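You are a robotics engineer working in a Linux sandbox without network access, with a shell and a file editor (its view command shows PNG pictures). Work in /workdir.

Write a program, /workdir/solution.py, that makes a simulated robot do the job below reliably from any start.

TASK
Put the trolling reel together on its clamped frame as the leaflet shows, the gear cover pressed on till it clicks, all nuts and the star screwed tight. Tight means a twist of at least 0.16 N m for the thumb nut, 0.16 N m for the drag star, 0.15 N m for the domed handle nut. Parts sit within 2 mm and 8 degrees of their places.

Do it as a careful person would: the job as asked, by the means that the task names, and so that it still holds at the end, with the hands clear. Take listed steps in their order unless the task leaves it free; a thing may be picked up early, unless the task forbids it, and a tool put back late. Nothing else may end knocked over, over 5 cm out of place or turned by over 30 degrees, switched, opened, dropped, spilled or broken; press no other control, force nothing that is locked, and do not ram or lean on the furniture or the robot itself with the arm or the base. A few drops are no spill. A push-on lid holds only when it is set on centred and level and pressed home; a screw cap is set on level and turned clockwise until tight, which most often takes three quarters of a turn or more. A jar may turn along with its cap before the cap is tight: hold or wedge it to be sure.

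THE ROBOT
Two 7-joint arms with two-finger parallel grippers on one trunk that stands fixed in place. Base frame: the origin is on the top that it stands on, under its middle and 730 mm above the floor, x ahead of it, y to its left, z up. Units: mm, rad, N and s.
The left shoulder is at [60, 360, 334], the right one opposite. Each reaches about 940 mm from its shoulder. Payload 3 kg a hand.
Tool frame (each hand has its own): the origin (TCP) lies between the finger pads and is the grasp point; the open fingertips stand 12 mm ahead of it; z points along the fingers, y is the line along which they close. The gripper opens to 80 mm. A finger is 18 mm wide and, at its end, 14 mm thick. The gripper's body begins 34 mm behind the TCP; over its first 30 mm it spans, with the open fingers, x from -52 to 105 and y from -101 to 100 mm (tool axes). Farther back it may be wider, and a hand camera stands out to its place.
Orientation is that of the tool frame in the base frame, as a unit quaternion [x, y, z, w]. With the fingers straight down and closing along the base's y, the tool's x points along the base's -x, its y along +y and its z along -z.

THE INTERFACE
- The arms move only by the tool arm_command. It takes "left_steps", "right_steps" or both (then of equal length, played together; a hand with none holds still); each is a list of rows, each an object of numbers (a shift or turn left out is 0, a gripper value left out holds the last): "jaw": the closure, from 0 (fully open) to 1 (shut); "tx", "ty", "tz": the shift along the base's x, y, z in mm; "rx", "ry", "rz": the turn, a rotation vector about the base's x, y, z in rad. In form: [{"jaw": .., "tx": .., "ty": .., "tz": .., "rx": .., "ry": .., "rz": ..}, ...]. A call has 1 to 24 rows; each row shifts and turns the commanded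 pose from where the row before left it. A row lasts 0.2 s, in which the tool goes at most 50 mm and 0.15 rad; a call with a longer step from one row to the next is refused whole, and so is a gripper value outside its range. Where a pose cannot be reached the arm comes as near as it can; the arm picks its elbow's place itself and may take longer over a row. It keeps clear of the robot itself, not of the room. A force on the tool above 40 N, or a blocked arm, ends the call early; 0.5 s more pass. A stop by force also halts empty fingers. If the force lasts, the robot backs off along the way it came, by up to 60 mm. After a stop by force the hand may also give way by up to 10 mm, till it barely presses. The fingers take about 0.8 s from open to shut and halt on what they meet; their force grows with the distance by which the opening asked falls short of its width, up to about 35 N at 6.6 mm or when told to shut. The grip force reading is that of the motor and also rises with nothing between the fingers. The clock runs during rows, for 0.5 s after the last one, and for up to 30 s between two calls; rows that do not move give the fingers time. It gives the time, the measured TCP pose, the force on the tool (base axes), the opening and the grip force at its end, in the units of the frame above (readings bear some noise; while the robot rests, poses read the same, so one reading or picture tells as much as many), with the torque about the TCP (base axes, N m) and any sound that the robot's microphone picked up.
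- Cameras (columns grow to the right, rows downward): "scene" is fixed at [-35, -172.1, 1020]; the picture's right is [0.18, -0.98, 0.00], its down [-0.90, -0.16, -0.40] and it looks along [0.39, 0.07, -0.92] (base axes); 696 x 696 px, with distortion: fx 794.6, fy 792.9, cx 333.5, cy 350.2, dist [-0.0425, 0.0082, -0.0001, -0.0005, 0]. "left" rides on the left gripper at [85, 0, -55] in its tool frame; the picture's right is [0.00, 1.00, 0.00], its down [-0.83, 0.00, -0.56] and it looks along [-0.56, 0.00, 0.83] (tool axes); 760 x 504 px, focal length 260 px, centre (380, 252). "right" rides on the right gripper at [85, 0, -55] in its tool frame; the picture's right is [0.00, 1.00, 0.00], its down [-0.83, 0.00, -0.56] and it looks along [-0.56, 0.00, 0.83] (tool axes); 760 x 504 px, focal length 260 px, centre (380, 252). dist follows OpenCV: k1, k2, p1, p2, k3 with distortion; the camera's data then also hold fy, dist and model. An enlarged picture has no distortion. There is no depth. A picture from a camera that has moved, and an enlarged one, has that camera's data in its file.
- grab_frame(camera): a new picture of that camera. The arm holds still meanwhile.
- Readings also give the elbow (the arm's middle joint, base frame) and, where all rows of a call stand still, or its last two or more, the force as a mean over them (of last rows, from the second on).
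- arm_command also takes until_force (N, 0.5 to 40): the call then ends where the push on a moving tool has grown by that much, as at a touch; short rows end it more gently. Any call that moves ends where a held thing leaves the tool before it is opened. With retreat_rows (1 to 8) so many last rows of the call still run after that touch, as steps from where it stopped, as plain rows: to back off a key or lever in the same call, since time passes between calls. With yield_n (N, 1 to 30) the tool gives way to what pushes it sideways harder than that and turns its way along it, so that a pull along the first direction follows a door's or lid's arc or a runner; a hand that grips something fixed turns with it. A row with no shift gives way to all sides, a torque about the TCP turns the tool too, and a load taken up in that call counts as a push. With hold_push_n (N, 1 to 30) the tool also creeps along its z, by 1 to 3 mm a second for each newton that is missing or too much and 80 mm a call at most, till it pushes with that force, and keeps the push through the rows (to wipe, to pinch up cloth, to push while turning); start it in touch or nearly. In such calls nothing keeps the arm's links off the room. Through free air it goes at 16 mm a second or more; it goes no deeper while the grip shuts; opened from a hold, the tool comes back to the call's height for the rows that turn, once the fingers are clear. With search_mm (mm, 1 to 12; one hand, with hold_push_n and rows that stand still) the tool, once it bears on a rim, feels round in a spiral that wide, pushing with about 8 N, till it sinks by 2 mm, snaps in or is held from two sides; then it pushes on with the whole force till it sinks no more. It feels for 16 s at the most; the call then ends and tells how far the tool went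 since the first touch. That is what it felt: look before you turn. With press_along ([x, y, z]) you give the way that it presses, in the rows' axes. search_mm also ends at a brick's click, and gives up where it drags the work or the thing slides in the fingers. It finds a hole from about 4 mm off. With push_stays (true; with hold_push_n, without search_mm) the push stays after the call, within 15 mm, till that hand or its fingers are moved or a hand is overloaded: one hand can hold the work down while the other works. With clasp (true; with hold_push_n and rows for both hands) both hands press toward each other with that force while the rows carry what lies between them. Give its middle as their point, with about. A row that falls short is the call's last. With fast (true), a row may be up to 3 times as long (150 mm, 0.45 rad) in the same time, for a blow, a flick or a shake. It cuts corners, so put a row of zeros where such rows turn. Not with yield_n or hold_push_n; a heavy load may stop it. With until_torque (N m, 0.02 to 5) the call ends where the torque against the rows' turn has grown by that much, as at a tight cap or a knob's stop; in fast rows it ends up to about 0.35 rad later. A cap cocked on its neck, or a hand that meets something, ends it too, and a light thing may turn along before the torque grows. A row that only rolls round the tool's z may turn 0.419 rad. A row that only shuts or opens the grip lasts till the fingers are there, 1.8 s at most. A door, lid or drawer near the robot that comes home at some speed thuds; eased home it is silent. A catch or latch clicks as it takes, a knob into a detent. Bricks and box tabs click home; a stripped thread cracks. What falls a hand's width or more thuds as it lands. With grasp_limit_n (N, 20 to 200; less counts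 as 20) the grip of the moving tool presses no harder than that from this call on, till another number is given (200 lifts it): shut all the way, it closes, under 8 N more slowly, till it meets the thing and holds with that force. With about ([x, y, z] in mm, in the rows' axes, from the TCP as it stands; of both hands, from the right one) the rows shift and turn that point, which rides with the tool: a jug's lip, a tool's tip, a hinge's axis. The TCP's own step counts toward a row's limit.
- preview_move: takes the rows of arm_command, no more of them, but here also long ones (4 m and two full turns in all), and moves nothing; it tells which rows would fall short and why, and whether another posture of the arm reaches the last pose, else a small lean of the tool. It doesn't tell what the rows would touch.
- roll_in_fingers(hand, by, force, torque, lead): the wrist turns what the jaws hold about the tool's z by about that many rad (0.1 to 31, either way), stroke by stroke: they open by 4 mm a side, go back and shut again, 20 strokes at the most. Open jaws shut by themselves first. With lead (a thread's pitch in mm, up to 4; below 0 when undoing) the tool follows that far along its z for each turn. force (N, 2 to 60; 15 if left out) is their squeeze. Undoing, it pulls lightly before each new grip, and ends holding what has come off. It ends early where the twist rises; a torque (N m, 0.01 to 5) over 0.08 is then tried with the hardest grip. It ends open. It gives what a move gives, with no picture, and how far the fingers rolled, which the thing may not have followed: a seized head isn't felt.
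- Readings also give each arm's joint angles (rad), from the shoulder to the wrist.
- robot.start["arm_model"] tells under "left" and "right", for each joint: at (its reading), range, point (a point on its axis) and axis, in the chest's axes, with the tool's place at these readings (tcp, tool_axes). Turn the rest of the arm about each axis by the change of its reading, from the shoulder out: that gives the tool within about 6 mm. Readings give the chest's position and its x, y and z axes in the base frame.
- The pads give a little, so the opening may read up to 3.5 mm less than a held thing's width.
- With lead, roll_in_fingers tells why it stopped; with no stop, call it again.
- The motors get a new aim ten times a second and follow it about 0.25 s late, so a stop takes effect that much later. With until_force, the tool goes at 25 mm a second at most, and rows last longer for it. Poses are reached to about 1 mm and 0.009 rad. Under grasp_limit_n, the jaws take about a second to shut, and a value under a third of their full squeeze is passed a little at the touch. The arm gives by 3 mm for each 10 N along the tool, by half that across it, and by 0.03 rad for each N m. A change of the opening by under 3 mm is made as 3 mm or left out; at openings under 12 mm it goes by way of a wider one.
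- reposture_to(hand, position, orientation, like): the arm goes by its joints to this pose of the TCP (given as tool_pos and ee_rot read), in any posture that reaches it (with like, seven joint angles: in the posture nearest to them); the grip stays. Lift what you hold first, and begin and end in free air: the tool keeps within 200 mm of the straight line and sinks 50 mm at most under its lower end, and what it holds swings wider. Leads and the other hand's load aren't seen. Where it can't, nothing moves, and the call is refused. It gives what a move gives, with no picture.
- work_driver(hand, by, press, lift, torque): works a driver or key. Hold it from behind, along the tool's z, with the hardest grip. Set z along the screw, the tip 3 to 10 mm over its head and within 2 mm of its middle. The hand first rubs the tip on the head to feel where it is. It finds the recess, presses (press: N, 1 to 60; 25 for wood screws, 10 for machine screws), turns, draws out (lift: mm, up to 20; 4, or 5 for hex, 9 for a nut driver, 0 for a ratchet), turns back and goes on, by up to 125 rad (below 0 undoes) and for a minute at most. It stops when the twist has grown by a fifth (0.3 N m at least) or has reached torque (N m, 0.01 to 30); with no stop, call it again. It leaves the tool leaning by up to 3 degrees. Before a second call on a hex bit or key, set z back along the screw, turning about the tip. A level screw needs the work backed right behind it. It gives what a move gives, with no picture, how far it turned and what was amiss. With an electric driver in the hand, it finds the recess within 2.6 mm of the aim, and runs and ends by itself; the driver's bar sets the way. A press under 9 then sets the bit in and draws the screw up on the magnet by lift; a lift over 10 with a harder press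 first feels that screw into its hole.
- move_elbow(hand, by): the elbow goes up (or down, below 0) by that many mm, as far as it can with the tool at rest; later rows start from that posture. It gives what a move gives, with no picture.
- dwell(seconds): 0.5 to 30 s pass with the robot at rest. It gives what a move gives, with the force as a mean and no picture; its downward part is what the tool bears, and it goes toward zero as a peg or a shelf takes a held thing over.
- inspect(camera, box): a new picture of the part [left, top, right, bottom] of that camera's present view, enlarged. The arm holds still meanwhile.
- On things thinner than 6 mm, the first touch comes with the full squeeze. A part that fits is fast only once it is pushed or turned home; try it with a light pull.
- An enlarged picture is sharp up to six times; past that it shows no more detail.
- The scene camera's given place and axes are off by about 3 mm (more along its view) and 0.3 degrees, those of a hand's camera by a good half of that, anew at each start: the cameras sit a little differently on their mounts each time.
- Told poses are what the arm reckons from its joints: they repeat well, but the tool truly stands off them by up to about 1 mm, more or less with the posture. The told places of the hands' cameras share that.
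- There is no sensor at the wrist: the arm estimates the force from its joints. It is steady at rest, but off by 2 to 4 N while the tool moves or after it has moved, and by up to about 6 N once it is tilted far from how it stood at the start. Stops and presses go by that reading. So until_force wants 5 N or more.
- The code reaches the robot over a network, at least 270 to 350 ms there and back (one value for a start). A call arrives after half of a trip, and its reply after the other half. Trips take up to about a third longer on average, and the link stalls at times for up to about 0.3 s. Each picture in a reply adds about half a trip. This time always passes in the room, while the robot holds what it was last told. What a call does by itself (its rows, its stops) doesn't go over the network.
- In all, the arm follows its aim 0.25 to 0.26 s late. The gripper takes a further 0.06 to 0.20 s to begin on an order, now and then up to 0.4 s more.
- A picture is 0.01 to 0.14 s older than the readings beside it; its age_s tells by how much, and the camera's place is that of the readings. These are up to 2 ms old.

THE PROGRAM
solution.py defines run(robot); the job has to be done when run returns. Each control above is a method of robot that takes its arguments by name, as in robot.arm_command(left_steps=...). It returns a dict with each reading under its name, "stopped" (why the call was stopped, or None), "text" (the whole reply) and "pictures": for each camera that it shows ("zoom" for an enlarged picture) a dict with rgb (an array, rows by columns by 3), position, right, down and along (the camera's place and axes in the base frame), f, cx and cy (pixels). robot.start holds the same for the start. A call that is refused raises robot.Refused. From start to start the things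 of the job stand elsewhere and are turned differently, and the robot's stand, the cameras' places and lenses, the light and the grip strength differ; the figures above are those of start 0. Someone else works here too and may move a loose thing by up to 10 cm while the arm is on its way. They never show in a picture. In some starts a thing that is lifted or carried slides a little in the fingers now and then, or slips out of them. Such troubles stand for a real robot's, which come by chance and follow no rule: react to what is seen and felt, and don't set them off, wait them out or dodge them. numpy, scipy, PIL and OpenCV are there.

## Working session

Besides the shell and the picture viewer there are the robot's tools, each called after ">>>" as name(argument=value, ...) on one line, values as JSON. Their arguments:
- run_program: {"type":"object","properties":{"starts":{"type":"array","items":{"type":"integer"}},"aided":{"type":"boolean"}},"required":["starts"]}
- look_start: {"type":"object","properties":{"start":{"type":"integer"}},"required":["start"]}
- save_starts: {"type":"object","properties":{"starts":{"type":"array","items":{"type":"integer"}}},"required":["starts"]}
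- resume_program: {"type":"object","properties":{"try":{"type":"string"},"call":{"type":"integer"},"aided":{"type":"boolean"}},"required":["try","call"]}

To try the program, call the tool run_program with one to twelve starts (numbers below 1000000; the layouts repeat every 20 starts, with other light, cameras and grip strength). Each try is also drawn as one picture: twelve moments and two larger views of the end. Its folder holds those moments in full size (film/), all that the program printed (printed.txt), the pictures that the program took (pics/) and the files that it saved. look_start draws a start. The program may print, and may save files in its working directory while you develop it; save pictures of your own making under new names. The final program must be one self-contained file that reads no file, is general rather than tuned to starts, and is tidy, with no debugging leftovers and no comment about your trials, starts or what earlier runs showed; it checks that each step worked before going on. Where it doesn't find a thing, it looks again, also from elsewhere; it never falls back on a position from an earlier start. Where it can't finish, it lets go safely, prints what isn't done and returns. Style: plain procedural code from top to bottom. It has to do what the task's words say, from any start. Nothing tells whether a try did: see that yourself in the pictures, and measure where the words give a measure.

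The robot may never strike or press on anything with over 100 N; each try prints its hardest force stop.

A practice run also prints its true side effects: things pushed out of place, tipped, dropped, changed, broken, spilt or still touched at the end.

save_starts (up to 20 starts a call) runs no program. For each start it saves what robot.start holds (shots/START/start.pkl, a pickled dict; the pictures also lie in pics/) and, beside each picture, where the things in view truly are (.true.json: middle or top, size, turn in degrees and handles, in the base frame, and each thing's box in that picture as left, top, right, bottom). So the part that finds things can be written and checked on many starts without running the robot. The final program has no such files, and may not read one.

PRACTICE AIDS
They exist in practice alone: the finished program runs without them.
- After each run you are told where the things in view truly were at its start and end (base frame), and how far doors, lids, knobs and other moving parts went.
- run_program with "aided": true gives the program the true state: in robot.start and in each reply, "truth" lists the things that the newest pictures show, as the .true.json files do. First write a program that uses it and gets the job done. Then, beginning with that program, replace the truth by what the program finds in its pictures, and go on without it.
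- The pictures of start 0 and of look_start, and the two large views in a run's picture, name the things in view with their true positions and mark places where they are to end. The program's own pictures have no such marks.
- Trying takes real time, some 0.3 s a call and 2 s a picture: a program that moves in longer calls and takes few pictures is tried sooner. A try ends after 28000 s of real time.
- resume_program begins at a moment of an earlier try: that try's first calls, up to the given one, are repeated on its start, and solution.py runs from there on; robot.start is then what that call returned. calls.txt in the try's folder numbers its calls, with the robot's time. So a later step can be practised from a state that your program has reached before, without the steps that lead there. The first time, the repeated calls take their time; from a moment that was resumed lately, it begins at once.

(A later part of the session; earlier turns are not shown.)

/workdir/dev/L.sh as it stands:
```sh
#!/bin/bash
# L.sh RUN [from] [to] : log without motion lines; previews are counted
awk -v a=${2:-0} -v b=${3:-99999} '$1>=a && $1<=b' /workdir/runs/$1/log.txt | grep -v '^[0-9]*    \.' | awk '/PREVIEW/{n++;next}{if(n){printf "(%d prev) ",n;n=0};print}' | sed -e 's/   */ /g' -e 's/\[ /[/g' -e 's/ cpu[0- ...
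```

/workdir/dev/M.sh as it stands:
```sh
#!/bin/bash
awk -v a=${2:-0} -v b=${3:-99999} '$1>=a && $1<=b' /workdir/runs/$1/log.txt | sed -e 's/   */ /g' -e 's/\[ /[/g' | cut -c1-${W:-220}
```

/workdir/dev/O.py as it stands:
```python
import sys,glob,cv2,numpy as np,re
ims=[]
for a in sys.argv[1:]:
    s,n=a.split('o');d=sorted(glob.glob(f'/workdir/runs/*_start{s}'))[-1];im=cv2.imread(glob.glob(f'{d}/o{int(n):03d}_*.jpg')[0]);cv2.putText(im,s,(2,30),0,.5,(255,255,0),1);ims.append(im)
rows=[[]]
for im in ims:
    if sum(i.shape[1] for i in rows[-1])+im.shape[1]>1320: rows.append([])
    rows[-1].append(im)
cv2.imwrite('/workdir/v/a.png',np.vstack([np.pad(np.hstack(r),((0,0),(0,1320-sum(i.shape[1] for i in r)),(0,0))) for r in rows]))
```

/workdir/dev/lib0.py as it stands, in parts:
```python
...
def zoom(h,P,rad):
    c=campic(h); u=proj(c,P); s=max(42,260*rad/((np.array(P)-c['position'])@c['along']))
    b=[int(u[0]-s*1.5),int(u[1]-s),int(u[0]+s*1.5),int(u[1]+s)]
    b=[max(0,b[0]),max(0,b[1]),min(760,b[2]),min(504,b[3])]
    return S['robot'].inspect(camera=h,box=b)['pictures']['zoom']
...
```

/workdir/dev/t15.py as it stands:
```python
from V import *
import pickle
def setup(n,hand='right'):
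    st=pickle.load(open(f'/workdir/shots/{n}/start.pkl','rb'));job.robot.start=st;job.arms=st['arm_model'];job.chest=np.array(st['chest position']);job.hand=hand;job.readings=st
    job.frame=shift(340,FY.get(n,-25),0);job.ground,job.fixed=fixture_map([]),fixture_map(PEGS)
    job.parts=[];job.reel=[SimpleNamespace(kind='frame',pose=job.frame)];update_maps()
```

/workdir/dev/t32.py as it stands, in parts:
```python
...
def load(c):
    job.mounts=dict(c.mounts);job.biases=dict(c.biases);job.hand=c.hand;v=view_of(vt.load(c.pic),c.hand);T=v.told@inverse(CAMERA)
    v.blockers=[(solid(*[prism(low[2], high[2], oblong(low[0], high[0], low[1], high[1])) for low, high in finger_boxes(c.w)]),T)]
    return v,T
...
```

```bash
cd /workdir; W=260 dev/L.sh 028_start68 | grep -n -E "STEP 1[3-6]" ; W=230 dev/L.sh 028_start68 | awk '/STEP 15/{p=1} p' | head -40; for s in 60 61 63 65 71 76 69; do W=230 dev/L.sh 028_start$s | grep "seen_on_reel handle"; done
```

```text
175:2086 == STEP 13 cover call 920
189:2239 == STEP 14 star call 995
199:2470 == STEP 15 handle call 1078
213:2588 == STEP 16 domed nut call 1137
2470 == STEP 15 handle call 1078
2470 plan_for handle left yaw195 pitch0 open32 cost6.2 spot[410.6 -214.9 8. ]
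2494 examine handle [218.7 -139.7 9.4] y99.9 t0.2 up1.0  o64
2494 plan_for handle left yaw180 pitch0 open32 cost6.0 spot[410.6 -214.9 8. ]
2520 take handle hover0.67 all0.71 d[0. -0. -0.] w16.8/17.4
2525 has_slid handle False d[0.4 0. 0.3] r[-0. -0.9 -0.8] tight0.55 loose0.57 d[0.8 0. 0.1] r[0.1 -1.8 -0.1] o65
2535 set_aside handle [411. -215.7 9.3] y120.1 t0.0
2535 plan_for handle left yaw270 pitch0 open30 cost3.1 spotNone
2545 examine handle [411.1 -215. 8.6] y119.7 t0.0 up1.0  o66
2545 plan_for handle left yaw270 pitch0 open30 cost3.1 spotNone
2562 take handle hover0.71 all0.73 d[-0.1 0.1 0.4] w15.0/16.0
2570 has_slid handle False d[0.2 0.3 -0.1] r[0. 0.1 -0.1] tight0.62 loose0.71 d[2. 0.5 -0.8] r[-0. 0.4 0.2] o67
2588 seen_on_reel handle off[-0.3 0.6 -0.7] [370.7 -24.2 141.8] y-0.2 t0.6 s0.76 next0.41 o68 reel handle[370.0, -25.0, 156.0]y90.0t0;
2588 do_step DONE handle real4618
2588 == STEP 16 domed nut call 1137
2588 plan_for domed nut left yaw240 pitch10 open36 cost5.7 spotNone
2602 examine domed nut [192. -44.5 -2. ] y-5.1 t0.0 up1.0  o69
2602 plan_for domed nut left yaw345 pitch0 open36 cost3.3 spotNone
2630 take domed nut hover0.69 all0.67 d[0.4 -0.1 0.7] w20.9/21.4
2636 has_slid domed nut False d[-0.3 -0.3 -0.4] r[0. 0.7 -0. ] tight0.70 loose0.72 d[-1.6 -0.2 -0.2] r[0.2 -1.2 0.9] o70
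2652 seen_on_reel domed nut off[-0.3 0.4 0.2] [370.7 -24.5 152.2] y60.3 t0.9 s0.79 next0.38 o71
2756 screw domed nut left pitch0 sweep300 tight=True
2765 seen_on_reel domed nut off[-0.2 0.5 -5.7] [370.8 -24.4 146.3] y61.8 t1.7 s0.79 next0.32 o72 reel handle[370.0, -25.0, 156.0]y81.0t0;
2765 do_step DONE domed nut real5197
2773 END real5202 cpu591 mem295
2726 seen_on_reel handle off[0.3 -0.1 -0.7] [368.3 -26.3 141.8] y-0.2 t0.8 s0.79 next0.46 o72 reel handle[370.0, -25.0, 156.0]y90.0t0;
2367 seen_on_reel handle off[-0.1 0.4 -0.4] [370.1 -26.5 142.1] y-0.5 t0.6 s0.74 next0.41 o64 reel handle[370.0, -25.0, 156.0]y90.0t0;
2237 seen_on_reel handle off[0.4 -0.3 -0.7] [370.6 -226.6 141.8] y0.3 t0.3 s0.77 next0.45 o60 reel handle[370.0, -225.0, 156.0]y-90.0t0;
2569 seen_on_reel handle off[0.5 0.4 -0.6] [370.1 -23.2 141.9] y0.1 t0.6 s0.80 next0.46 o75 reel handle[370.0, -25.0, 156.0]y90.0t0;
2146 seen_on_reel handle off[-0. 0. -0.7] [370.8 -26.5 141.8] y-0.0 t0.6 s0.82 next0.48 o59 reel handle[370.0, -25.0, 156.0]y-90.0t0;
2158 seen_on_reel handle off[-0. 0. -0.6] [370.1 -24.7 141.9] y0.3 t0.7 s0.78 next0.52 o60 reel handle[370.0, -25.0, 156.0]y-90.0t0;
2088 seen_on_reel handle off[-0.2 0.2 -0.7] [369.7 -23.3 141.8] y180.0 t0.8 s0.75 next0.47 o61 reel handle[370.0, -25.0, 156.0]y-90.0t0;
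```

```bash
cd /workdir; ls runs/028_start68 | grep -v -E "^o[0-9]|^state" ; ls runs/028_start68/pics | wc -l; ls runs/028_start68/pics | head -8; head -20 runs/028_start68/calls.txt | cut -c1-200; cat dev/t32.py
```

```text
calls.txt
film
film.png
log.txt
pics
printed.txt
solution.py
360
000_left.json
000_left.png
000_right.json
000_right.png
000_scene.json
000_scene.png
011_zoom.json
011_zoom.png
1 0.7 s preview_move
2 6.4 s arm_command
3 8.3 s arm_command
4 10.2 s move_elbow
5 10.7 s preview_move
6 14.8 s arm_command
7 15.6 s preview_move
8 19.7 s arm_command
9 20.1 s inspect
10 21.3 s preview_move
11 23.8 s arm_command
12 24.2 s inspect
13 28.0 s preview_move
14 33.6 s arm_command
15 34.3 s preview_move
16 40.1 s arm_command
17 41.8 s arm_command
18 42.1 s inspect
19 43.1 s preview_move
20 48.0 s arm_command
from t15 import *
import re
def held_cases(run):
    d='/workdir/runs/'+run;st=pickle.load(open(sorted(glob.glob(d+'/state*.pkl'))[0],'rb'))['job']
    calls=[(int(l.split()[0]),float(l.split()[1])) for l in open(d+'/calls.txt') if l.strip().endswith('inspect')]
    out=[];plan=None
    for l in open(d+'/log.txt'):
        m=re.match(r'\d+ plan_for (.*?) (left|right) yaw(\S+) pitch(\S+) ',l)
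        if m: plan=m
        m=re.match(r'\d+    \. ([lr]) .* w (\S+) ',l)
        if m: w=float(m[2]);hand='left' if m[1]=='l' else 'right'
        m=re.match(r'(\d+) take (.*?) hover',l)
        if m: pl=plan;k=0
        m=re.match(r'(\d+) has_slid (.*?) (True|False) .*tight([\d.]+) loose([\d.]+).* (o\d+)',l)
        if m and pl[1]==m[2]:
            c=min(calls,key=lambda c:abs(c[1]-float(m[1])))[0];kind=m[2]
            _,place,tips=GRIPS[kind][0];g=grip_pose(place,tips,float(pl[3])*DEG,float(pl[4])*DEG)
            if not pinched(kind,g) or abs(pinched(kind,g)-w-1.1)>3: continue
            out.append(SimpleNamespace(name=run[-2:]+m[6],kind=kind,grip=g,w=w,hand=hand,pic=f'{d}/pics/{c:03d}_zoom.png',mounts=st['mounts'],biases=st['biases'],frame=st['frame'],old=(float(m[4]),float(m[5]),m[3][0])))
    return out
def load(c):
    job.mounts=dict(c.mounts);job.biases=dict(c.biases);job.hand=c.hand;v=view_of(vt.load(c.pic),c.hand);T=v.told@inverse(CAMERA)
    v.blockers=[(solid(*[prism(low[2], high[2], oblong(low[0], high[0], low[1], high[1])) for low, high in finger_boxes(c.w)]),T)]
    return v,T
CASES=[c for r in sorted(glob.glob('/workdir/runs/028*')) for c in held_cases(os.path.basename(r))]
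if __name__=='__main__':
  for c in CASES[int(sys.argv[1])::2]:
    v,T=load(c);k=c.kind;pose=T@inverse(c.grip);R=T[:3,:3];t=time.time()
    tight=max((refined(k,T@shift(x,y)@inverse(c.grip),[v],[.7,.7,.5,.015,.015,.015],(1.5,.8,.5),axes=R) for x,y in grid((0,-1.2,1.2),(0,-1,1))),key=lambda r:r[1])
    loose=max((refined(k,T@shift(x,y,z)@turn(y=p)@inverse(c.grip),[v],[3,1,3,.08,.15,.08],(4,2,1,.5),axes=R) for x,y,z,p in grid((-5,0,5),(-1,1),(0,5),(-.5,-.25,0,.25,.5))),key=lambda r:r[1])
    f=lambda r:f"{r[1]:.2f} d{(R.T@(r[0]-pose)[:3,3]).round(1)} a{(R.T@np.cross(pose[:3,2],r[0][:3,2])/DEG).round(0)}"
    print(c.name,k[:7],c.old,'T',f(tight),'L',f(loose),'%.1fs'%(time.time()-t),'<<' if loose[1]>tight[1]+.1 or tight[1]<.7 else '',flush=True)
```

```bash
cd /workdir; for s in 60 61 63 65 68 69 71 76; do echo -n "$s: "; W=230 dev/L.sh 028_start$s | grep "seen_on_reel domed" | tail -1 | cut -c20-; done; W=170 dev/M.sh 028_start68 2655 2760; echo;  W=170 dev/M.sh 028_start60 2800 9999 | tail -22 | head -14
```

```text
60: omed nut off[0.1 0.7 -5.8] [368.1 -25.5 146.2] y-61.5 t0.8 s0.77 next0.42 o79 reel handle[370.0, -25.0, 156.0]y89.0t0;
61: omed nut off[0.1 0.4 -5. ] [370.3 -26.5 147. ] y27.6 t0.9 s0.73 next0.59 o68 reel handle[370.0, -25.0, 156.0]y89.0t0;
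63: omed nut off[0.5 -0.3 -5.9] [370.7 -226.5 146.1] y-15.0 t1.1 s0.77 next0.39 o64 reel handle[370.0, -225.0, 156.0]y-90.0t0;
65: omed nut off[0.1 0.2 -5.7] [369.8 -23.3 146.3] y-177.7 t1.9 s0.79 next0.43 o79 reel handle[370.0, -25.0, 156.0]y89.0t0; domed handle nut[370.0, -25.0, 155.0]y-130.0t0;
68: omed nut off[-0.2 0.5 -5.7] [370.8 -24.4 146.3] y61.8 t1.7 s0.79 next0.32 o72 reel handle[370.0, -25.0, 156.0]y81.0t0;
69: omed nut off[-0.2 0.6 -6.5] [369.6 -22.9 145.5] y-91.1 t1.6 s0.79 next0.44 o68 reel handle[370.0, -25.0, 156.0]y-90.0t0;
71: omed nut off[0. -0.3 -5.5] [370.8 -26.9 146.5] y-13.4 t0.2 s0.77 next0.63 o63 reel handle[370.0, -25.0, 156.0]y-91.0t0;
76: omed nut off[0.2 -0.3 -5. ] [370.3 -25.1 147. ] y15.3 t0.3 s0.73 next0.60 o64 reel handle[370.0, -25.0, 156.0]y-90.0t0;
2664 . l arm [422. 64.5 229.5] y60.0 t44.7 F [-0.7 -3.1 -2.4] Tz-0.10 w 29.2 q3 -0.04 q7 0.87 
2666 . l arm [370.3 -24.1 230. ] y45.4 t0.1 F [-0.1 -0.7 -2.2] Tz-0.01 w 29.2 q3 0.20 q7 1.68 
2668 . l arm [371. -25.3 186.3] y45.5 t0.2 F [0.2 -0.2 -1.7] Tz0.01 w 29.2 q3 0.20 q7 1.70 
2669 . l arm until_for=10 [370.9 -25.1 166.7] y45.5 t0.2 F [0.1 -1.2 -1.7] Tz-0.11 w 29.2 q3 0.20 q7 1.71 
2674 . l arm until_tor=0.5 [370.4 -24.8 164.9] y104.7 t0.3 F [-3.5 1.2 -0.4] Tz0.05 w 20.9 q3 0.57 q7 -3.48 
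2678 . l arm [371.3 -25.1 165.9] y45.4 t0.5 F [0. -0.5 -2.2] Tz-0.16 w 28.9 q3 0.19 q7 1.72 
2682 . l arm until_tor=0.5 [370.3 -24. 165. ] y104.4 t0.2 F [0.1 -0.4 -1.7] Tz-0.13 w 20.7 q3 0.65 q7 -3.46 
2686 . l arm [370.5 -24.7 166.3] y45.2 t0.3 F [0.2 -1. -2. ] Tz0.01 w 28.7 q3 0.23 q7 1.71 
2691 . l arm until_tor=0.5 [370.5 -24.7 164. ] y105.0 t0.4 F [-5. -0.7 1.1] Tz-0.01 w 20.7 q3 0.61 q7 -3.47 
2695 . l arm [371.1 -25.1 164.8] y45.3 t0.1 F [-0.7 -1.2 -1.4] Tz-0.04 w 28.7 q3 0.20 q7 1.71 
2701 . l arm until_tor=0.5 [370.4 -24.4 162.6] y104.5 t0.2 F [-4.3 -0.2 -1.8] Tz-0.22 w 20.9 q3 0.61 q7 -3.47 
2705 . l arm [370.9 -25.1 164. ] y45.3 t0.0 F [-0.2 -0.6 -1.6] Tz-0.06 w 28.9 q3 0.20 q7 1.71 
2710 . l arm until_tor=0.5 [370.4 -24.4 161.7] y104.8 t0.1 F [-1.3 -1.1 -1.4] Tz-0.06 w 20.9 q3 0.60 q7 -3.46 
2714 . l arm [370.5 -23.9 163.3] y45.3 t0.1 F [-1.2 -0.9 -2.6] Tz-0.04 w 28.9 q3 0.19 q7 1.71 
2719 . l arm until_tor=0.5 [370.5 -24.5 161.1] y104.9 t0.2 F [-4. 1.8 0.2] Tz-0.09 w 20.9 q3 0.64 q7 -3.45 
2723 . l arm [371.1 -25.1 161.7] y45.3 t0.2 F [-1.5 -1.7 -2.1] Tz-0.06 w 28.9 q3 0.20 q7 1.71 
2729 . l arm until_tor=0.5 [370.4 -24.5 161.1] y105.0 t0.0 F [-2.4 3.5 -0.1] Tz-0.27 w 20.7 q3 0.63 q7 -3.44 
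2733 . l arm [371.1 -24.9 162.4] y45.3 t0.3 F [0.9 -0.5 -1.8] Tz-0.01 w 28.7 q3 0.19 q7 1.72 
2737 . l arm until_tor=0.5 [370. -24.9 159.7] y-135.3 t0.4 F [-1.3 1.8 -0.1] Tz0.01 w 21.3 q3 0.48 q7 -1.37 
2740 . l arm [370.4 -25.3 160.1] y45.2 t0.1 F [0.7 0.7 -1.4] Tz-0.18 w 29.1 q3 0.21 q7 1.71 
2741 . l arm [371.6 -25.3 161. ] y44.7 t0.1 F [0.7 0.6 -1.2] Tz-0.20 w 29.1 q3 0.22 q7 1.70 
2753 . roll [370.7 -24.2 160.6] y38.2 t0.1 w 33.8 the twist at the wrist rose to the torque asked for 0.017 2
2755 . l arm [370.7 -24.2 160.6] y38.2 t0.1 F [0.2 -0.5 -1.7] Tz-0.09 w 28.9 q3 0.23 q7 1.59 
2756 . l arm [370.8 -23.8 181.4] y38.2 t0.2 F [0. -1.2 -2.2] Tz-0.16 w 28.9 q3 0.23 q7 1.58 
2756 screw domed nut left pitch0 sweep300 tight=True cpu1.4
2759 . l arm [370.6 -23.8 180.9] y38.2 t0.1 F [0.1 -1.1 -2.2] Tz-0.15 w 79.6 q3 0.23 q7 1.58 

2953 . r arm [368.3 -26.4 164.2] y-125.2 t0.1 F [0.7 3.6 1. ] Tz0.01 w 28.8 q3 0.42 q7 -3.26 
2958 . r arm until_tor=0.5 [370.3 -27.1 161.8] y-65.8 t0.4 F [7.3 -0.5 1.3] Tz-0.05 w 20.8 q3 0.34 q7 1.98 
2962 . r arm [367.3 -25.7 162.5] y-125.0 t0.1 F [0.6 3.2 -0.1] Tz-0.03 w 28.8 q3 0.44 q7 -3.26 
2966 . r arm until_tor=0.5 [370.2 -26.8 161.7] y-65.9 t0.2 F [4.5 1.3 2.9] Tz-0.03 w 20.8 q3 0.35 q7 1.99 
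2971 . r arm [368.5 -26.5 162.2] y-125.4 t0.1 F [0.4 3.6 0.9] Tz-0.04 w 28.8 q3 0.46 q7 -3.26 
2975 . r arm until_tor=0.5 [370.4 -26.8 161.5] y-65.7 t0.5 F [6.3 0.5 2.4] Tz-0.01 w 20.8 q3 0.35 q7 1.99 
2980 . r arm [367.8 -26.2 161.8] y-125.0 t0.3 F [0. 3.4 0.5] Tz-0.03 w 28.8 q3 0.47 q7 -3.26 
2983 . r arm until_tor=0.5 [369.4 -25. 160.9] y114.6 t0.5 F [4. 5.9 0.5] Tz0.26 w 21.0 q3 0.42 q7 -1.16 
2986 . r arm [368. -25.6 160.3] y-124.9 t0.3 F [0.6 2.9 0.4] Tz-0.01 w 29.2 q3 0.47 q7 -3.26 
2987 . r arm [367.7 -26.3 160.5] y-125.3 t0.2 F [1.4 3.1 0. ] Tz0.02 w 29.2 q3 0.47 q7 -3.25 
2999 . roll [368.9 -26.7 160.3] y-126.6 t0.3 w 33.2 the twist at the wrist rose to the torque asked for 0.0 2
3000 . r arm [368.9 -26.7 160.3] y-126.6 t0.3 F [0.2 3.4 1.1] Tz-0.03 w 29.2 q3 0.47 q7 -3.23 
3002 . r arm [368.6 -26.9 180. ] y-126.6 t0.3 F [0.2 3.1 0. ] Tz-0.16 w 29.2 q3 0.47 q7 -3.26 
3002 screw domed nut right pitch0 sweep300 tight=True cpu1.9
```

```bash
cd /workdir; python3 dev/O.py 68o71 68o72
```

```text
(no output)
```

View /workdir/v/a.png

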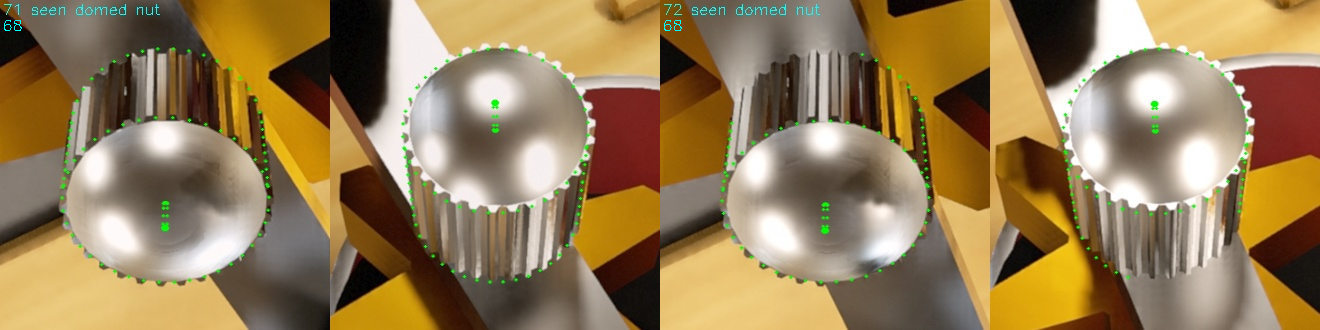

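```bash
cd /workdir; for s in 60 61 63 65 68 69 71 76; do echo -n "$s: "; awk '/STEP 16/{p=1} p' runs/028_start$s/log.txt | grep -E "until_tor|roll" | tail -4 | sed -e 's/   */ /g' -e 's/\[ /[/g' | grep -oP '\[[-0-9.]+ [-0-9.]+ \K[0-9.]+(?= ?\] y)|F \[.*?\]' | tr '\n' ' '; echo; done; cat dev/stats.py | head -30; python3 - <<'E'
import json,glob
for f in sorted(glob.glob('/workdir/runs/028_start68/pics/*zoom.json'))[:8]: print(f[-14:],end=' ')
print(json.load(open(f)).keys())
print(len(glob.glob('/workdir/runs/028_start68/pics/*zoom.json')),sum(l.strip().endswith('inspect') for l in open('/workdir/runs/028_start68/calls.txt')))
E
```

```text
60: 161.7 F [4.5 1.3 2.9] 161.5 F [6.3 0.5 2.4] 160.9 F [4. 5.9 0.5] 160.3 
61: 161.2 F [-1.1 -1.1 1.6] 160.4 F [-1.1 -1.6 0.4] 160.4 F [0. 0.4 1.3] 160.3 
63: 161.4 F [0.6 2. 1.6] 160.3 F [-3.2 2.8 2.2] 160.3 F [-4.7 4.7 2.1] 160.9 
65: 161.7 F [0. -4.3 4.5] 161.3 F [1.6 0.6 3.6] 161.1 F [-2.9 2. 3.2] 160.8 
68: 161.1 F [-4. 1.8 0.2] 161.1 F [-2.4 3.5 -0.1] 159.7 F [-1.3 1.8 -0.1] 160.6 
69: 161.3 F [-3.2 -3.7 0.8] 161.3 F [-0.3 -2.8 1.9] 160.6 F [2.4 -0.2 -0.3] 160.9 
71: 161.7 F [-5.2 1.5 5.8] 160.1 F [-4.4 0.9 2.6] 160.7 F [-2.6 -0.9 3.7] 160. 
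76: 161.6 F [0.3 -2.7 1.2] 160.9 F [0.5 -1.4 2.7] 161.1 F [0.8 -0.3 0.6] 160.5 
import re,glob,collections,sys,numpy as np
S=collections.defaultdict(list);H=collections.defaultdict(list);X=collections.defaultdict(list);T=collections.defaultdict(list)
for f in sorted(f for p in sys.argv[1:] for f in glob.glob(f'/workdir/runs/{p}*/log.txt')):
    n=f.split('start')[1].split('/')[0]
    for l in open(f):
        m=re.match(r'\d+ seen_on_reel (.*?) off\[(.*?)\].* s([\d.]+) next([\d.]+) (o\d+)',l)
        if m: S[m[1]].append((float(m[3]),float(m[2].split()[2]),n+m[5]))
        m=re.match(r'\d+ has_slid (.*?) (True|False) .*tight([\d.]+) loose([\d.]+).* (o\d+)',l)
        if m: H[m[1]].append((float(m[3] if m[2]=='False' else m[4]),m[2][0],n+m[5]))
        m=re.match(r'\d+ take (.*?) hover([\d.]+) all([\d.]+)',l)
        if m: T[m[1]].append(float(m[2]))
for k in S:
    s=sorted(S[k]);z=[x[1] for x in s];h=sorted(H[k])
    print(f"{k:12s} SEAT med{np.median([x[0] for x in s]):.2f} low",' '.join(f'{a:.2f}/{b}/{c}' for a,b,c in s[:3]),f"z{min(z)}..{max(z)} | HELD med{np.median([x[0] for x in h]):.2f}",' '.join(f'{a:.2f}{b}{c}' for a,b,c in h[:4]),'| hover',min(T[k]))
/011_zoom.json /015_zoom.json /024_zoom.json /028_zoom.json /031_zoom.json /035_zoom.json /038_zoom.json /049_zoom.json dict_keys(['position', 'right', 'down', 'along', 'f', 'cx', 'cy', 'age_s'])
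177 177
```

```bash
cd /workdir/dev; export OMP_NUM_THREADS=1; python3 - <<'E'
s=open('t32.py').read()
s=s.replace("""    out=[];plan=None""","""    pics=dict(zip([c[0] for c in calls],sorted(glob.glob(d+'/pics/*zoom.png'),key=lambda f:int(os.path.basename(f).split('_')[0]))))
    out=[];plan=None""").replace("pic=f'{d}/pics/{c:03d}_zoom.png'","pic=pics[c]")
open('t32.py','w').write(s)
E
(python3 t32.py 0 > /tmp/h0.txt 2>&1 &  python3 t32.py 1 > /tmp/h1.txt 2>&1; wait); cat /tmp/h0.txt /tmp/h1.txt | wc -l; cat /tmp/h0.txt /tmp/h1.txt | grep -E '<<|Error' | sort | sed -e 's/  */ /g' -e 's/\[ /[/g' | cut -c1-150
```

```text
173
60o43 main ge (0.46, 0.86, 'T') T 0.62 d[0.5 0.5 -0.7] a[-1. -2. 0.] L 0.87 d[2.9 -0.1 -2.9] a[1. -3. -0.] 3.7s <<
60o44 main ge (0.85, 0.85, 'F') T 0.60 d[1.4 -0.1 -0.8] a[0. -1. -0.] L 0.87 d[3. 0. -2.9] a[0. -3. -0.] 3.5s <<
60o5 pillar (0.93, 0.95, 'F') T 0.66 d[-2.8 -0.3 -0.3] a[2. -1. -0.] L 0.95 d[-1.5 -0.3 -2.3] a[0. -2. -0.] 1.0s <<
60o75 domed n (0.64, 0.71, 'F') T 0.33 d[-1.3 1.1 -0.3] a[-0. -0. 0.] L 0.75 d[-0.3 -0.2 -4.2] a[-0. -3. 0.] 1.2s <<
61o40 steel w (0.84, 0.89, 'F') T 0.73 d[1.4 0.8 0.4] a[-0. 0. 0.] L 0.89 d[-2.7 0.3 4.2] a[-0. -5. 0.] 1.4s <<
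61o63 handle (0.69, 0.67, 'F') T 0.69 d[1.3 0.4 0.1] a[0. 1. 0.] L 0.67 d[1.7 0.4 -1.3] a[-0. 0. -0.] 1.7s <<
63o43 steel w (0.84, 0.85, 'F') T 0.54 d[1.6 0.9 0.3] a[-0. -0. 0.] L 0.85 d[-2.5 -0.2 5.1] a[-0. -2. 0.] 1.3s <<
63o49 cover (0.89, 0.9, 'F') T 0.42 d[-0.1 0.2 -0.4] a[-0. -0. 0.] L 0.91 d[0.6 0.3 4.7] a[-1. -0. 0.] 1.5s <<
63o59 handle (0.63, 0.7, 'F') T 0.69 d[1.1 0.2 -0.3] a[0. -0. -0.] L 0.70 d[1.1 0.2 -0.6] a[0. -0. -0.] 1.8s <<
63o62 domed n (0.82, 0.93, 'F') T 0.81 d[-0.9 0.5 0.3] a[0. -1. 0.] L 0.93 d[-3.5 0.6 2.6] a[-1. -2. -1.] 1.4s <<
65o13 spool (0.54, 0.54, 'F') T 0.55 d[1. 0.4 0. ] a[-0. 0. 0.] L 0.86 d[36. -0.1 -10.7] a[0. 27. -0.] 2.4s <<
65o14 spool (0.47, 0.52, 'F') T 0.50 d[1.5 0.9 -0.2] a[-0. 0. 0.] L 0.63 d[34.3 -0.1 -9.2] a[1. 28. -0.] 2.7s <<
65o31 spool (0.69, 0.94, 'T') T 0.68 d[3.3 1.1 1.4] a[-0. 2. -0.] L 0.95 d[4.1 0.6 7.2] a[-0. 6. -0.] 2.0s <<
65o32 spool (0.95, 0.96, 'F') T 0.70 d[3.2 0.5 1.7] a[-0. 2. -0.] L 0.96 d[4.9 0.6 7.9] a[-0. 7. -0.] 1.9s <<
66o12 steel w (0.76, 0.83, 'F') T 0.72 d[1.4 0.8 0.8] a[-1. 1. 0.] L 0.84 d[-3. 0.1 4.3] a[0. -0. -0.] 1.3s <<
69o25 thumb n (0.5, 0.82, 'F') T 0.72 d[-2.3 -1.1 -0.2] a[0. -2. -0.] L 0.86 d[-2.3 0.3 -0.8] a[-0. 0. 0.] 1.3s <<
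69o29 main ge (0.71, 0.81, 'F') T 0.70 d[-0.4 -0.1 -0.7] a[0. -0. -0.] L 0.82 d[3. -0.4 -2.9] a[1. 1. -0.] 3.4s <<
69o60 handle (0.69, 0.71, 'F') T 0.69 d[0.9 -0.1 -0.6] a[0. 0. -0.] L 0.70 d[1.1 -0.1 -0.9] a[0. 0. -0.] 1.6s <<
70o4 foot (0.32, 0.86, 'T') T 0.35 d[-0.6 -0.1 0.1] a[-0. -1. -0.] L 0.87 d[-1.8 -0.3 -1.9] a[0. -0. 0.] 2.0s <<
70o5 foot (0.88, 0.88, 'F') T 0.37 d[-0.2 -0.1 0.1] a[-0. -1. -0.] L 0.88 d[-1.9 0.1 -1.9] a[-0. -0. -0.] 2.0s <<
76o36 pinion (0.97, 0.97, 'F') T 0.47 d[2. 0.5 0.4] a[1. 0. -0.] L 0.99 d[2.1 0.1 4. ] a[0. 0. -0.] 2.2s <<
```

```bash
cd /workdir; W=200 dev/L.sh 028_start69 | awk '/STEP 10/{p=1} /STEP 12/{p=0} p' | head -40; grep -E "^69o3[3-9]|^69o4" /tmp/h0.txt /tmp/h1.txt | cut -c12-160
```

```text
1390 == STEP 10 black washer call 641
1390 plan_for black washer right yaw240 pitch0 open50 cost8.4 spotNone
1409 examine black washer [350. 101.4 16.7] y-1.4 t0.1 up1.0  o36
1409 plan_for black washer right yaw240 pitch0 open50 cost6.6 spotNone
1431 take black washer hover0.90 all0.85 d[-0. -0. 0.2] w35.0/35.9
1437 has_slid black washer True d[-8.6 -0.4 5.5] r[0. -7. 0.2] tight0.45 loose0.67 d[-8.6 -0.4 5.5] r[0. -7. 0.2] o37
1440 has_slid black washer False d[0.1 -0.1 -0. ] r[0. 0.8 0. ] tight0.57 loose0.62 d[1.8 -0.3 -1.5] r[0.1 3.3 1.1] o38
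1463 seen_on_reel black washer off[-0.1 0.1 0.9] [369.8 -23.4 106.9] y-60.2 t0.3 s0.28 next0.32 o39
1472 seen_on_reel black washer off[0. 0. -0.9] [369.9 -23.5 105.1] y-59.9 t0.1 s0.36 next0.37 o40
1472 do_step DONE black washer real2602
1472 == STEP 11 steel washer call 685
1472 plan_for steel washer right yaw60 pitch0 open46 cost6.2 spotNone
1489 examine steel washer [349.8 166.3 16.3] y0.3 t0.0 up1.0  o41
1489 plan_for steel washer right yaw0 pitch0 open46 cost5.8 spotNone
1507 take steel washer hover0.82 all0.83 d[-0. -0.1 0.2] w30.8/32.0
1513 has_slid steel washer False d[-0.3 0.3 0.3] r[-0. 0.3 -0. ] tight0.84 loose0.85 d[-1.1 0.4 0.8] r[-0.1 -0.1 0. ] o42
1543 seen_on_reel steel washer off[-0.4 0.4 -3.4] [369.5 -23.2 105.6] y-60.3 t0.2 s0.96 next0.53 o43 steel washer[370.0, -24.0, 107.0]y-152.0t0;
1552 seen_on_reel steel washer off[-0. 0.3 -3.3] [369.9 -23.2 105.7] y-59.7 t0.6 s0.96 next0.56 o44 steel washer[370.0, -24.0, 107.0]y-152.0t0;
1552 SETBACK do_step do_step/check_seat/give_up_seat : the steel washer is not on its seat
1555 recover lost[('steel washer', array([369.9, -23.5, 110.3]))]
1566 hunt steel washer at[369.9 -23.5 110.3] True [370. -22.8 106.6]up1.0 0.71 TRUTH black drag washer[458.0, 11.0, 2.0]y-152.0t0; steel washer[370.0, -24.0, 107.0]y-152.0t0;
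1566 plan_for steel washer NONE
1588 examine steel washer* [366.6 -24.3 120.7] y-83.1 t28.6 up0.9  o45
1588 plan_for steel washer left yaw0 pitch-30 open46 cost8.2 spotNone
1618 examine steel washer* [369.5 -23. 106.2] y0.4 t0.1 up1.0  o46
1618 plan_for steel washer left yaw180 pitch38 open46 cost14.3 spotNone
1648 best steel washer [370. -23.4 105.5] y0.4 t0.1 0.84 o47
1648 SETBACK do_step do_step/bring/<genexpr>/fetch/take/take : the steel washer did not come with the hand
1650 recover lost[]
1664 seen_on_reel steel washer off[-0.5 0.1 -2.1] [369.4 -23.4 106.9] y-0.3 t1.1 s0.88 next0.55 o48 steel washer[370.0, -25.0, 107.0]y-149.0t0;
1664 do_step DONE steel washer real2949
:69o33 pinion (0.54, 0.63, 'T') T 0.75 d[ 1.7 -0.3 -0. ] a[-0. -0.  0.] L 0.80 d[ 3.  -1.  -1.6] a[ 0. 30. -0.] 2.1s 
:69o37 black w (0.45, 0.67, 'T') T 0.85 d[-1.2 -0.3 -0.7] a[ 0. -1. -0.] L 0.85 d[-1.2 -0.3 -0.6] a[ 0. -1. -0.] 1.3s 
:69o42 steel w (0.84, 0.85, 'F') T 0.85 d[-1.7 -0.6 -0.2] a[-1.  0.  0.] L 0.86 d[-3.  -0.3  0.6] a[-0. -0.  0.] 1.1s 
:69o34 pinion (0.53, 0.56, 'F') T 0.73 d[ 1.6 -0.3  0. ] a[ 0. -0. -0.] L 0.78 d[ 2.8 -1.3 -1.6] a[ 1. 29. -0.] 1.9s 
:69o38 black w (0.57, 0.62, 'F') T 0.81 d[-1.1 -0.3 -0.7] a[ 0. -1. -0.] L 0.82 d[-0.9 -0.3 -0.9] a[ 0. -1. -0.] 1.4s 
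```

```bash
cd /workdir/dev; cat > t33.py <<'E'
import re,glob,numpy as np,collections
np.set_printoptions(precision=2,suppress=True)
rows=[]
num=lambda s:np.array(s.split(),float)
for f in sorted(glob.glob('/workdir/runs/028*/log.txt')):
    L=open(f).read().split('\n')
    for i,l in enumerate(L):
        m=re.match(r'\d+ has_slid (.*?) False d\[(.*?)\]',l)
        if not m: continue
        mv=[]
        for k in L[i+1:i+14]:
            q=re.match(r'\d+    \. ([lr]) arm (.*?)\[(.*?)\] y(\S+) t(\S+) F \[(.*?)\] \S+ w (\S+)(.*)',k)
            if not q: break
            mv.append(q)
        a=[j for j,q in enumerate(mv) if 'until_for=7' in q[2]]
        if not a or a[0]==0: continue
        s=mv[a[0]-1];w=float(s[7]);e=[q for q in mv[a[0]:] if float(q[7])<w+3][-1];srch=any('search' in q[2] for q in mv)
        d=(num(e[3])-num(s[3]))[:2];y=np.radians(float(s[4]));X=-np.array([np.cos(y),np.sin(y)]);Y=np.array([-np.sin(y),np.cos(y)])
        rows.append((m[1],f.split('start')[1][:2],s[1],num(m[2]),np.array([d@X,d@Y]),d,srch,float(s[5])))
by=collections.defaultdict(list)
for r in rows: by[r[0]].append(r)
for k,v in by.items():
    print(k,len(v),'search',sum(r[6] for r in v),'tool mean',np.mean([r[4] for r in v],0),'sd',np.std([r[4] for r in v],0),'base mean',np.mean([r[5] for r in v],0),'held',np.mean([r[3] for r in v],0))
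by=collections.defaultdict(list)
for r in rows: by[r[1]+r[2]].append(r)
for k,v in by.items():
    print(k,len(v),'search',sum(r[6] for r in v),'tool mean',np.mean([r[4] for r in v],0),'sd',np.std([r[4] for r in v],0),'base mean',np.mean([r[5] for r in v],0),np.std([r[5] for r in v],0),'held',np.mean([r[3] for r in v],0))
A=np.array([np.r_[r[3],1] for r in rows]);B=np.array([r[4] for r in rows]);print(np.linalg.lstsq(A,B,rcond=None)[0].T)
E
python3 t33.py
```

```text
foot 9 search 2 tool mean [-0.36  0.04] sd [0.54 0.49] base mean [0.48 0.06] held [-0.28 -0.06 -0.34]
pillar 18 search 8 tool mean [-0.11 -0.1 ] sd [0.54 0.6 ] base mean [0.21 0.12] held [-0.44 -0.07 -0.51]
spool 12 search 4 tool mean [-3.03  0.47] sd [9.7  2.01] base mean [1.28 2.43] held [ 0.16  0.07 -0.19]
head plate 9 search 2 tool mean [0.27 0.06] sd [0.41 0.45] base mean [-0.01  0.01] held [ 0.09 -0.13  0.38]
thumb nut 25 search 6 tool mean [ 0.33 -0.06] sd [0.83 0.42] base mean [ 0.06 -0.12] held [ 0.24  0.06 -0.07]
main gear 8 search 7 tool mean [ 0.05 -0.22] sd [1.12 0.62] base mean [-0.46  0.06] held [-0.01  0.1  -0.28]
pinion 8 search 2 tool mean [-0.36  0.07] sd [0.39 0.43] base mean [-0.16 -0.05] held [ 0.12  0.05 -0.17]
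black washer 8 search 6 tool mean [-0.1  -0.34] sd [0.81 1.37] base mean [0.18 0.34] held [-0.06  0.01 -0.19]
steel washer 8 search 8 tool mean [-0.87 -0.06] sd [0.68 0.73] base mean [-0.01  0.05] held [-0.59  0.3   0.21]
sleeve 8 search 6 tool mean [ 0.04 -0.17] sd [0.79 0.41] base mean [0.02 0.14] held [-0.3  -0.25  0.08]
cover 8 search 0 tool mean [0.02 0.09] sd [0.49 0.43] base mean [0.39 0.06] held [-0.18  0.16 -0.04]
star 8 search 2 tool mean [ 0.28 -0.15] sd [0.48 0.54] base mean [-0.   -0.21] held [-0.11  0.04 -0.07]
handle 8 search 2 tool mean [0.17 0.06] sd [0.63 0.23] base mean [0.14 0.17] held [ 0.78  0.09 -0.17]
domed nut 8 search 1 tool mean [-0.33 -0.21] sd [0.42 0.67] base mean [0.24 0.19] held [-0.28 -0.06 -0.16]
60r 10 search 4 tool mean [-0.49 -0.02] sd [0.77 0.69] base mean [0.36 0.44] [0.65 0.75] held [-0.24 -0.04 -0.14]
60l 7 search 2 tool mean [ 0.42 -0.13] sd [0.73 0.3 ] base mean [-0.27 -0.1 ] [0.7  0.49] held [ 0.3   0.06 -0.29]
61r 10 search 2 tool mean [-0.    0.21] sd [0.53 0.34] base mean [0.35 0.29] [0.23 0.42] held [-0.32  0.01 -0.26]
61l 7 search 4 tool mean [ 0.   -0.04] sd [0.68 0.66] base mean [-0.1   0.33] [0.39 0.79] held [ 0.01  0.04 -0.04]
63l 10 search 4 tool mean [ 0.22 -0.07] sd [0.49 0.45] base mean [ 0.29 -0.12] [0.54 0.32] held [ 0.22 -0.08 -0.2 ]
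63r 7 search 2 tool mean [-0.13  0.12] sd [0.47 0.36] base mean [0.07 0.21] [0.42 0.4 ] held [0.17 0.04 0.01]
65r 14 search 8 tool mean [-2.56  0.55] sd [9.09 1.81] base mean [1.15 2.19] [2.96 8.83] held [0.08 0.31 0.19]
65l 6 search 1 tool mean [ 0.22 -0.02] sd [0.46 0.43] base mean [ 0.18 -0.12] [0.47 0.42] held [-0.1   0.02 -0.15]
68r 8 search 5 tool mean [-0.07  0.12] sd [0.85 0.85] base mean [-0.24  0.09] [0.62 1.01] held [ 0.12 -0.17  0.06]
68l 9 search 3 tool mean [ 0.08 -0.03] sd [0.76 0.47] base mean [-0.13  0.47] [0.51 0.56] held [ 0.14 -0.06 -0.26]
69l 12 search 5 tool mean [-0.09 -0.11] sd [0.63 0.56] base mean [0.2  0.06] [0.49 0.67] held [ 0.01  0.03 -0.22]
69r 5 search 4 tool mean [ 0.67 -0.66] sd [1.29 1.35] base mean [0.56 0.04] [0.75 1.87] held [-0.1  -0.04 -0.18]
70r 5 search 1 tool mean [-0.48 -0.44] sd [0.6  0.46] base mean [ 0.5  -0.64] [0.57 0.1 ] held [-0.42 -0.14 -0.1 ]
70l 1 search 1 tool mean [0.2 0.1] sd [0. 0.] base mean [-0.2  0.1] [0. 0.] held [-0.2  0.3 -0.6]
71l 8 search 2 tool mean [-0.29 -0.21] sd [0.76 0.49] base mean [-0.16 -0.45] [0.68 0.51] held [-0.28 -0.14 -0.39]
71r 9 search 4 tool mean [-0.04 -0.37] sd [0.45 0.64] base mean [-0.27  0.13] [0.74 0.34] held [-0.16  0.17 -0.04]
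76r 12 search 3 tool mean [-0.04 -0.09] sd [0.43 0.46] base mean [ 0.1  -0.13] [0.41 0.46] held [-0.23  0.04 -0.18]
76l 5 search 1 tool mean [-0.27 -0.11] sd [0.41 0.63] base mean [ 0.06 -0.54] [0.48 0.34] held [-0.1  -0.04 -0.16]
[[-0.1  -0.18 -0.17 -0.3 ]
 [ 0.16 -0.03 -0.05 -0.03]]
```

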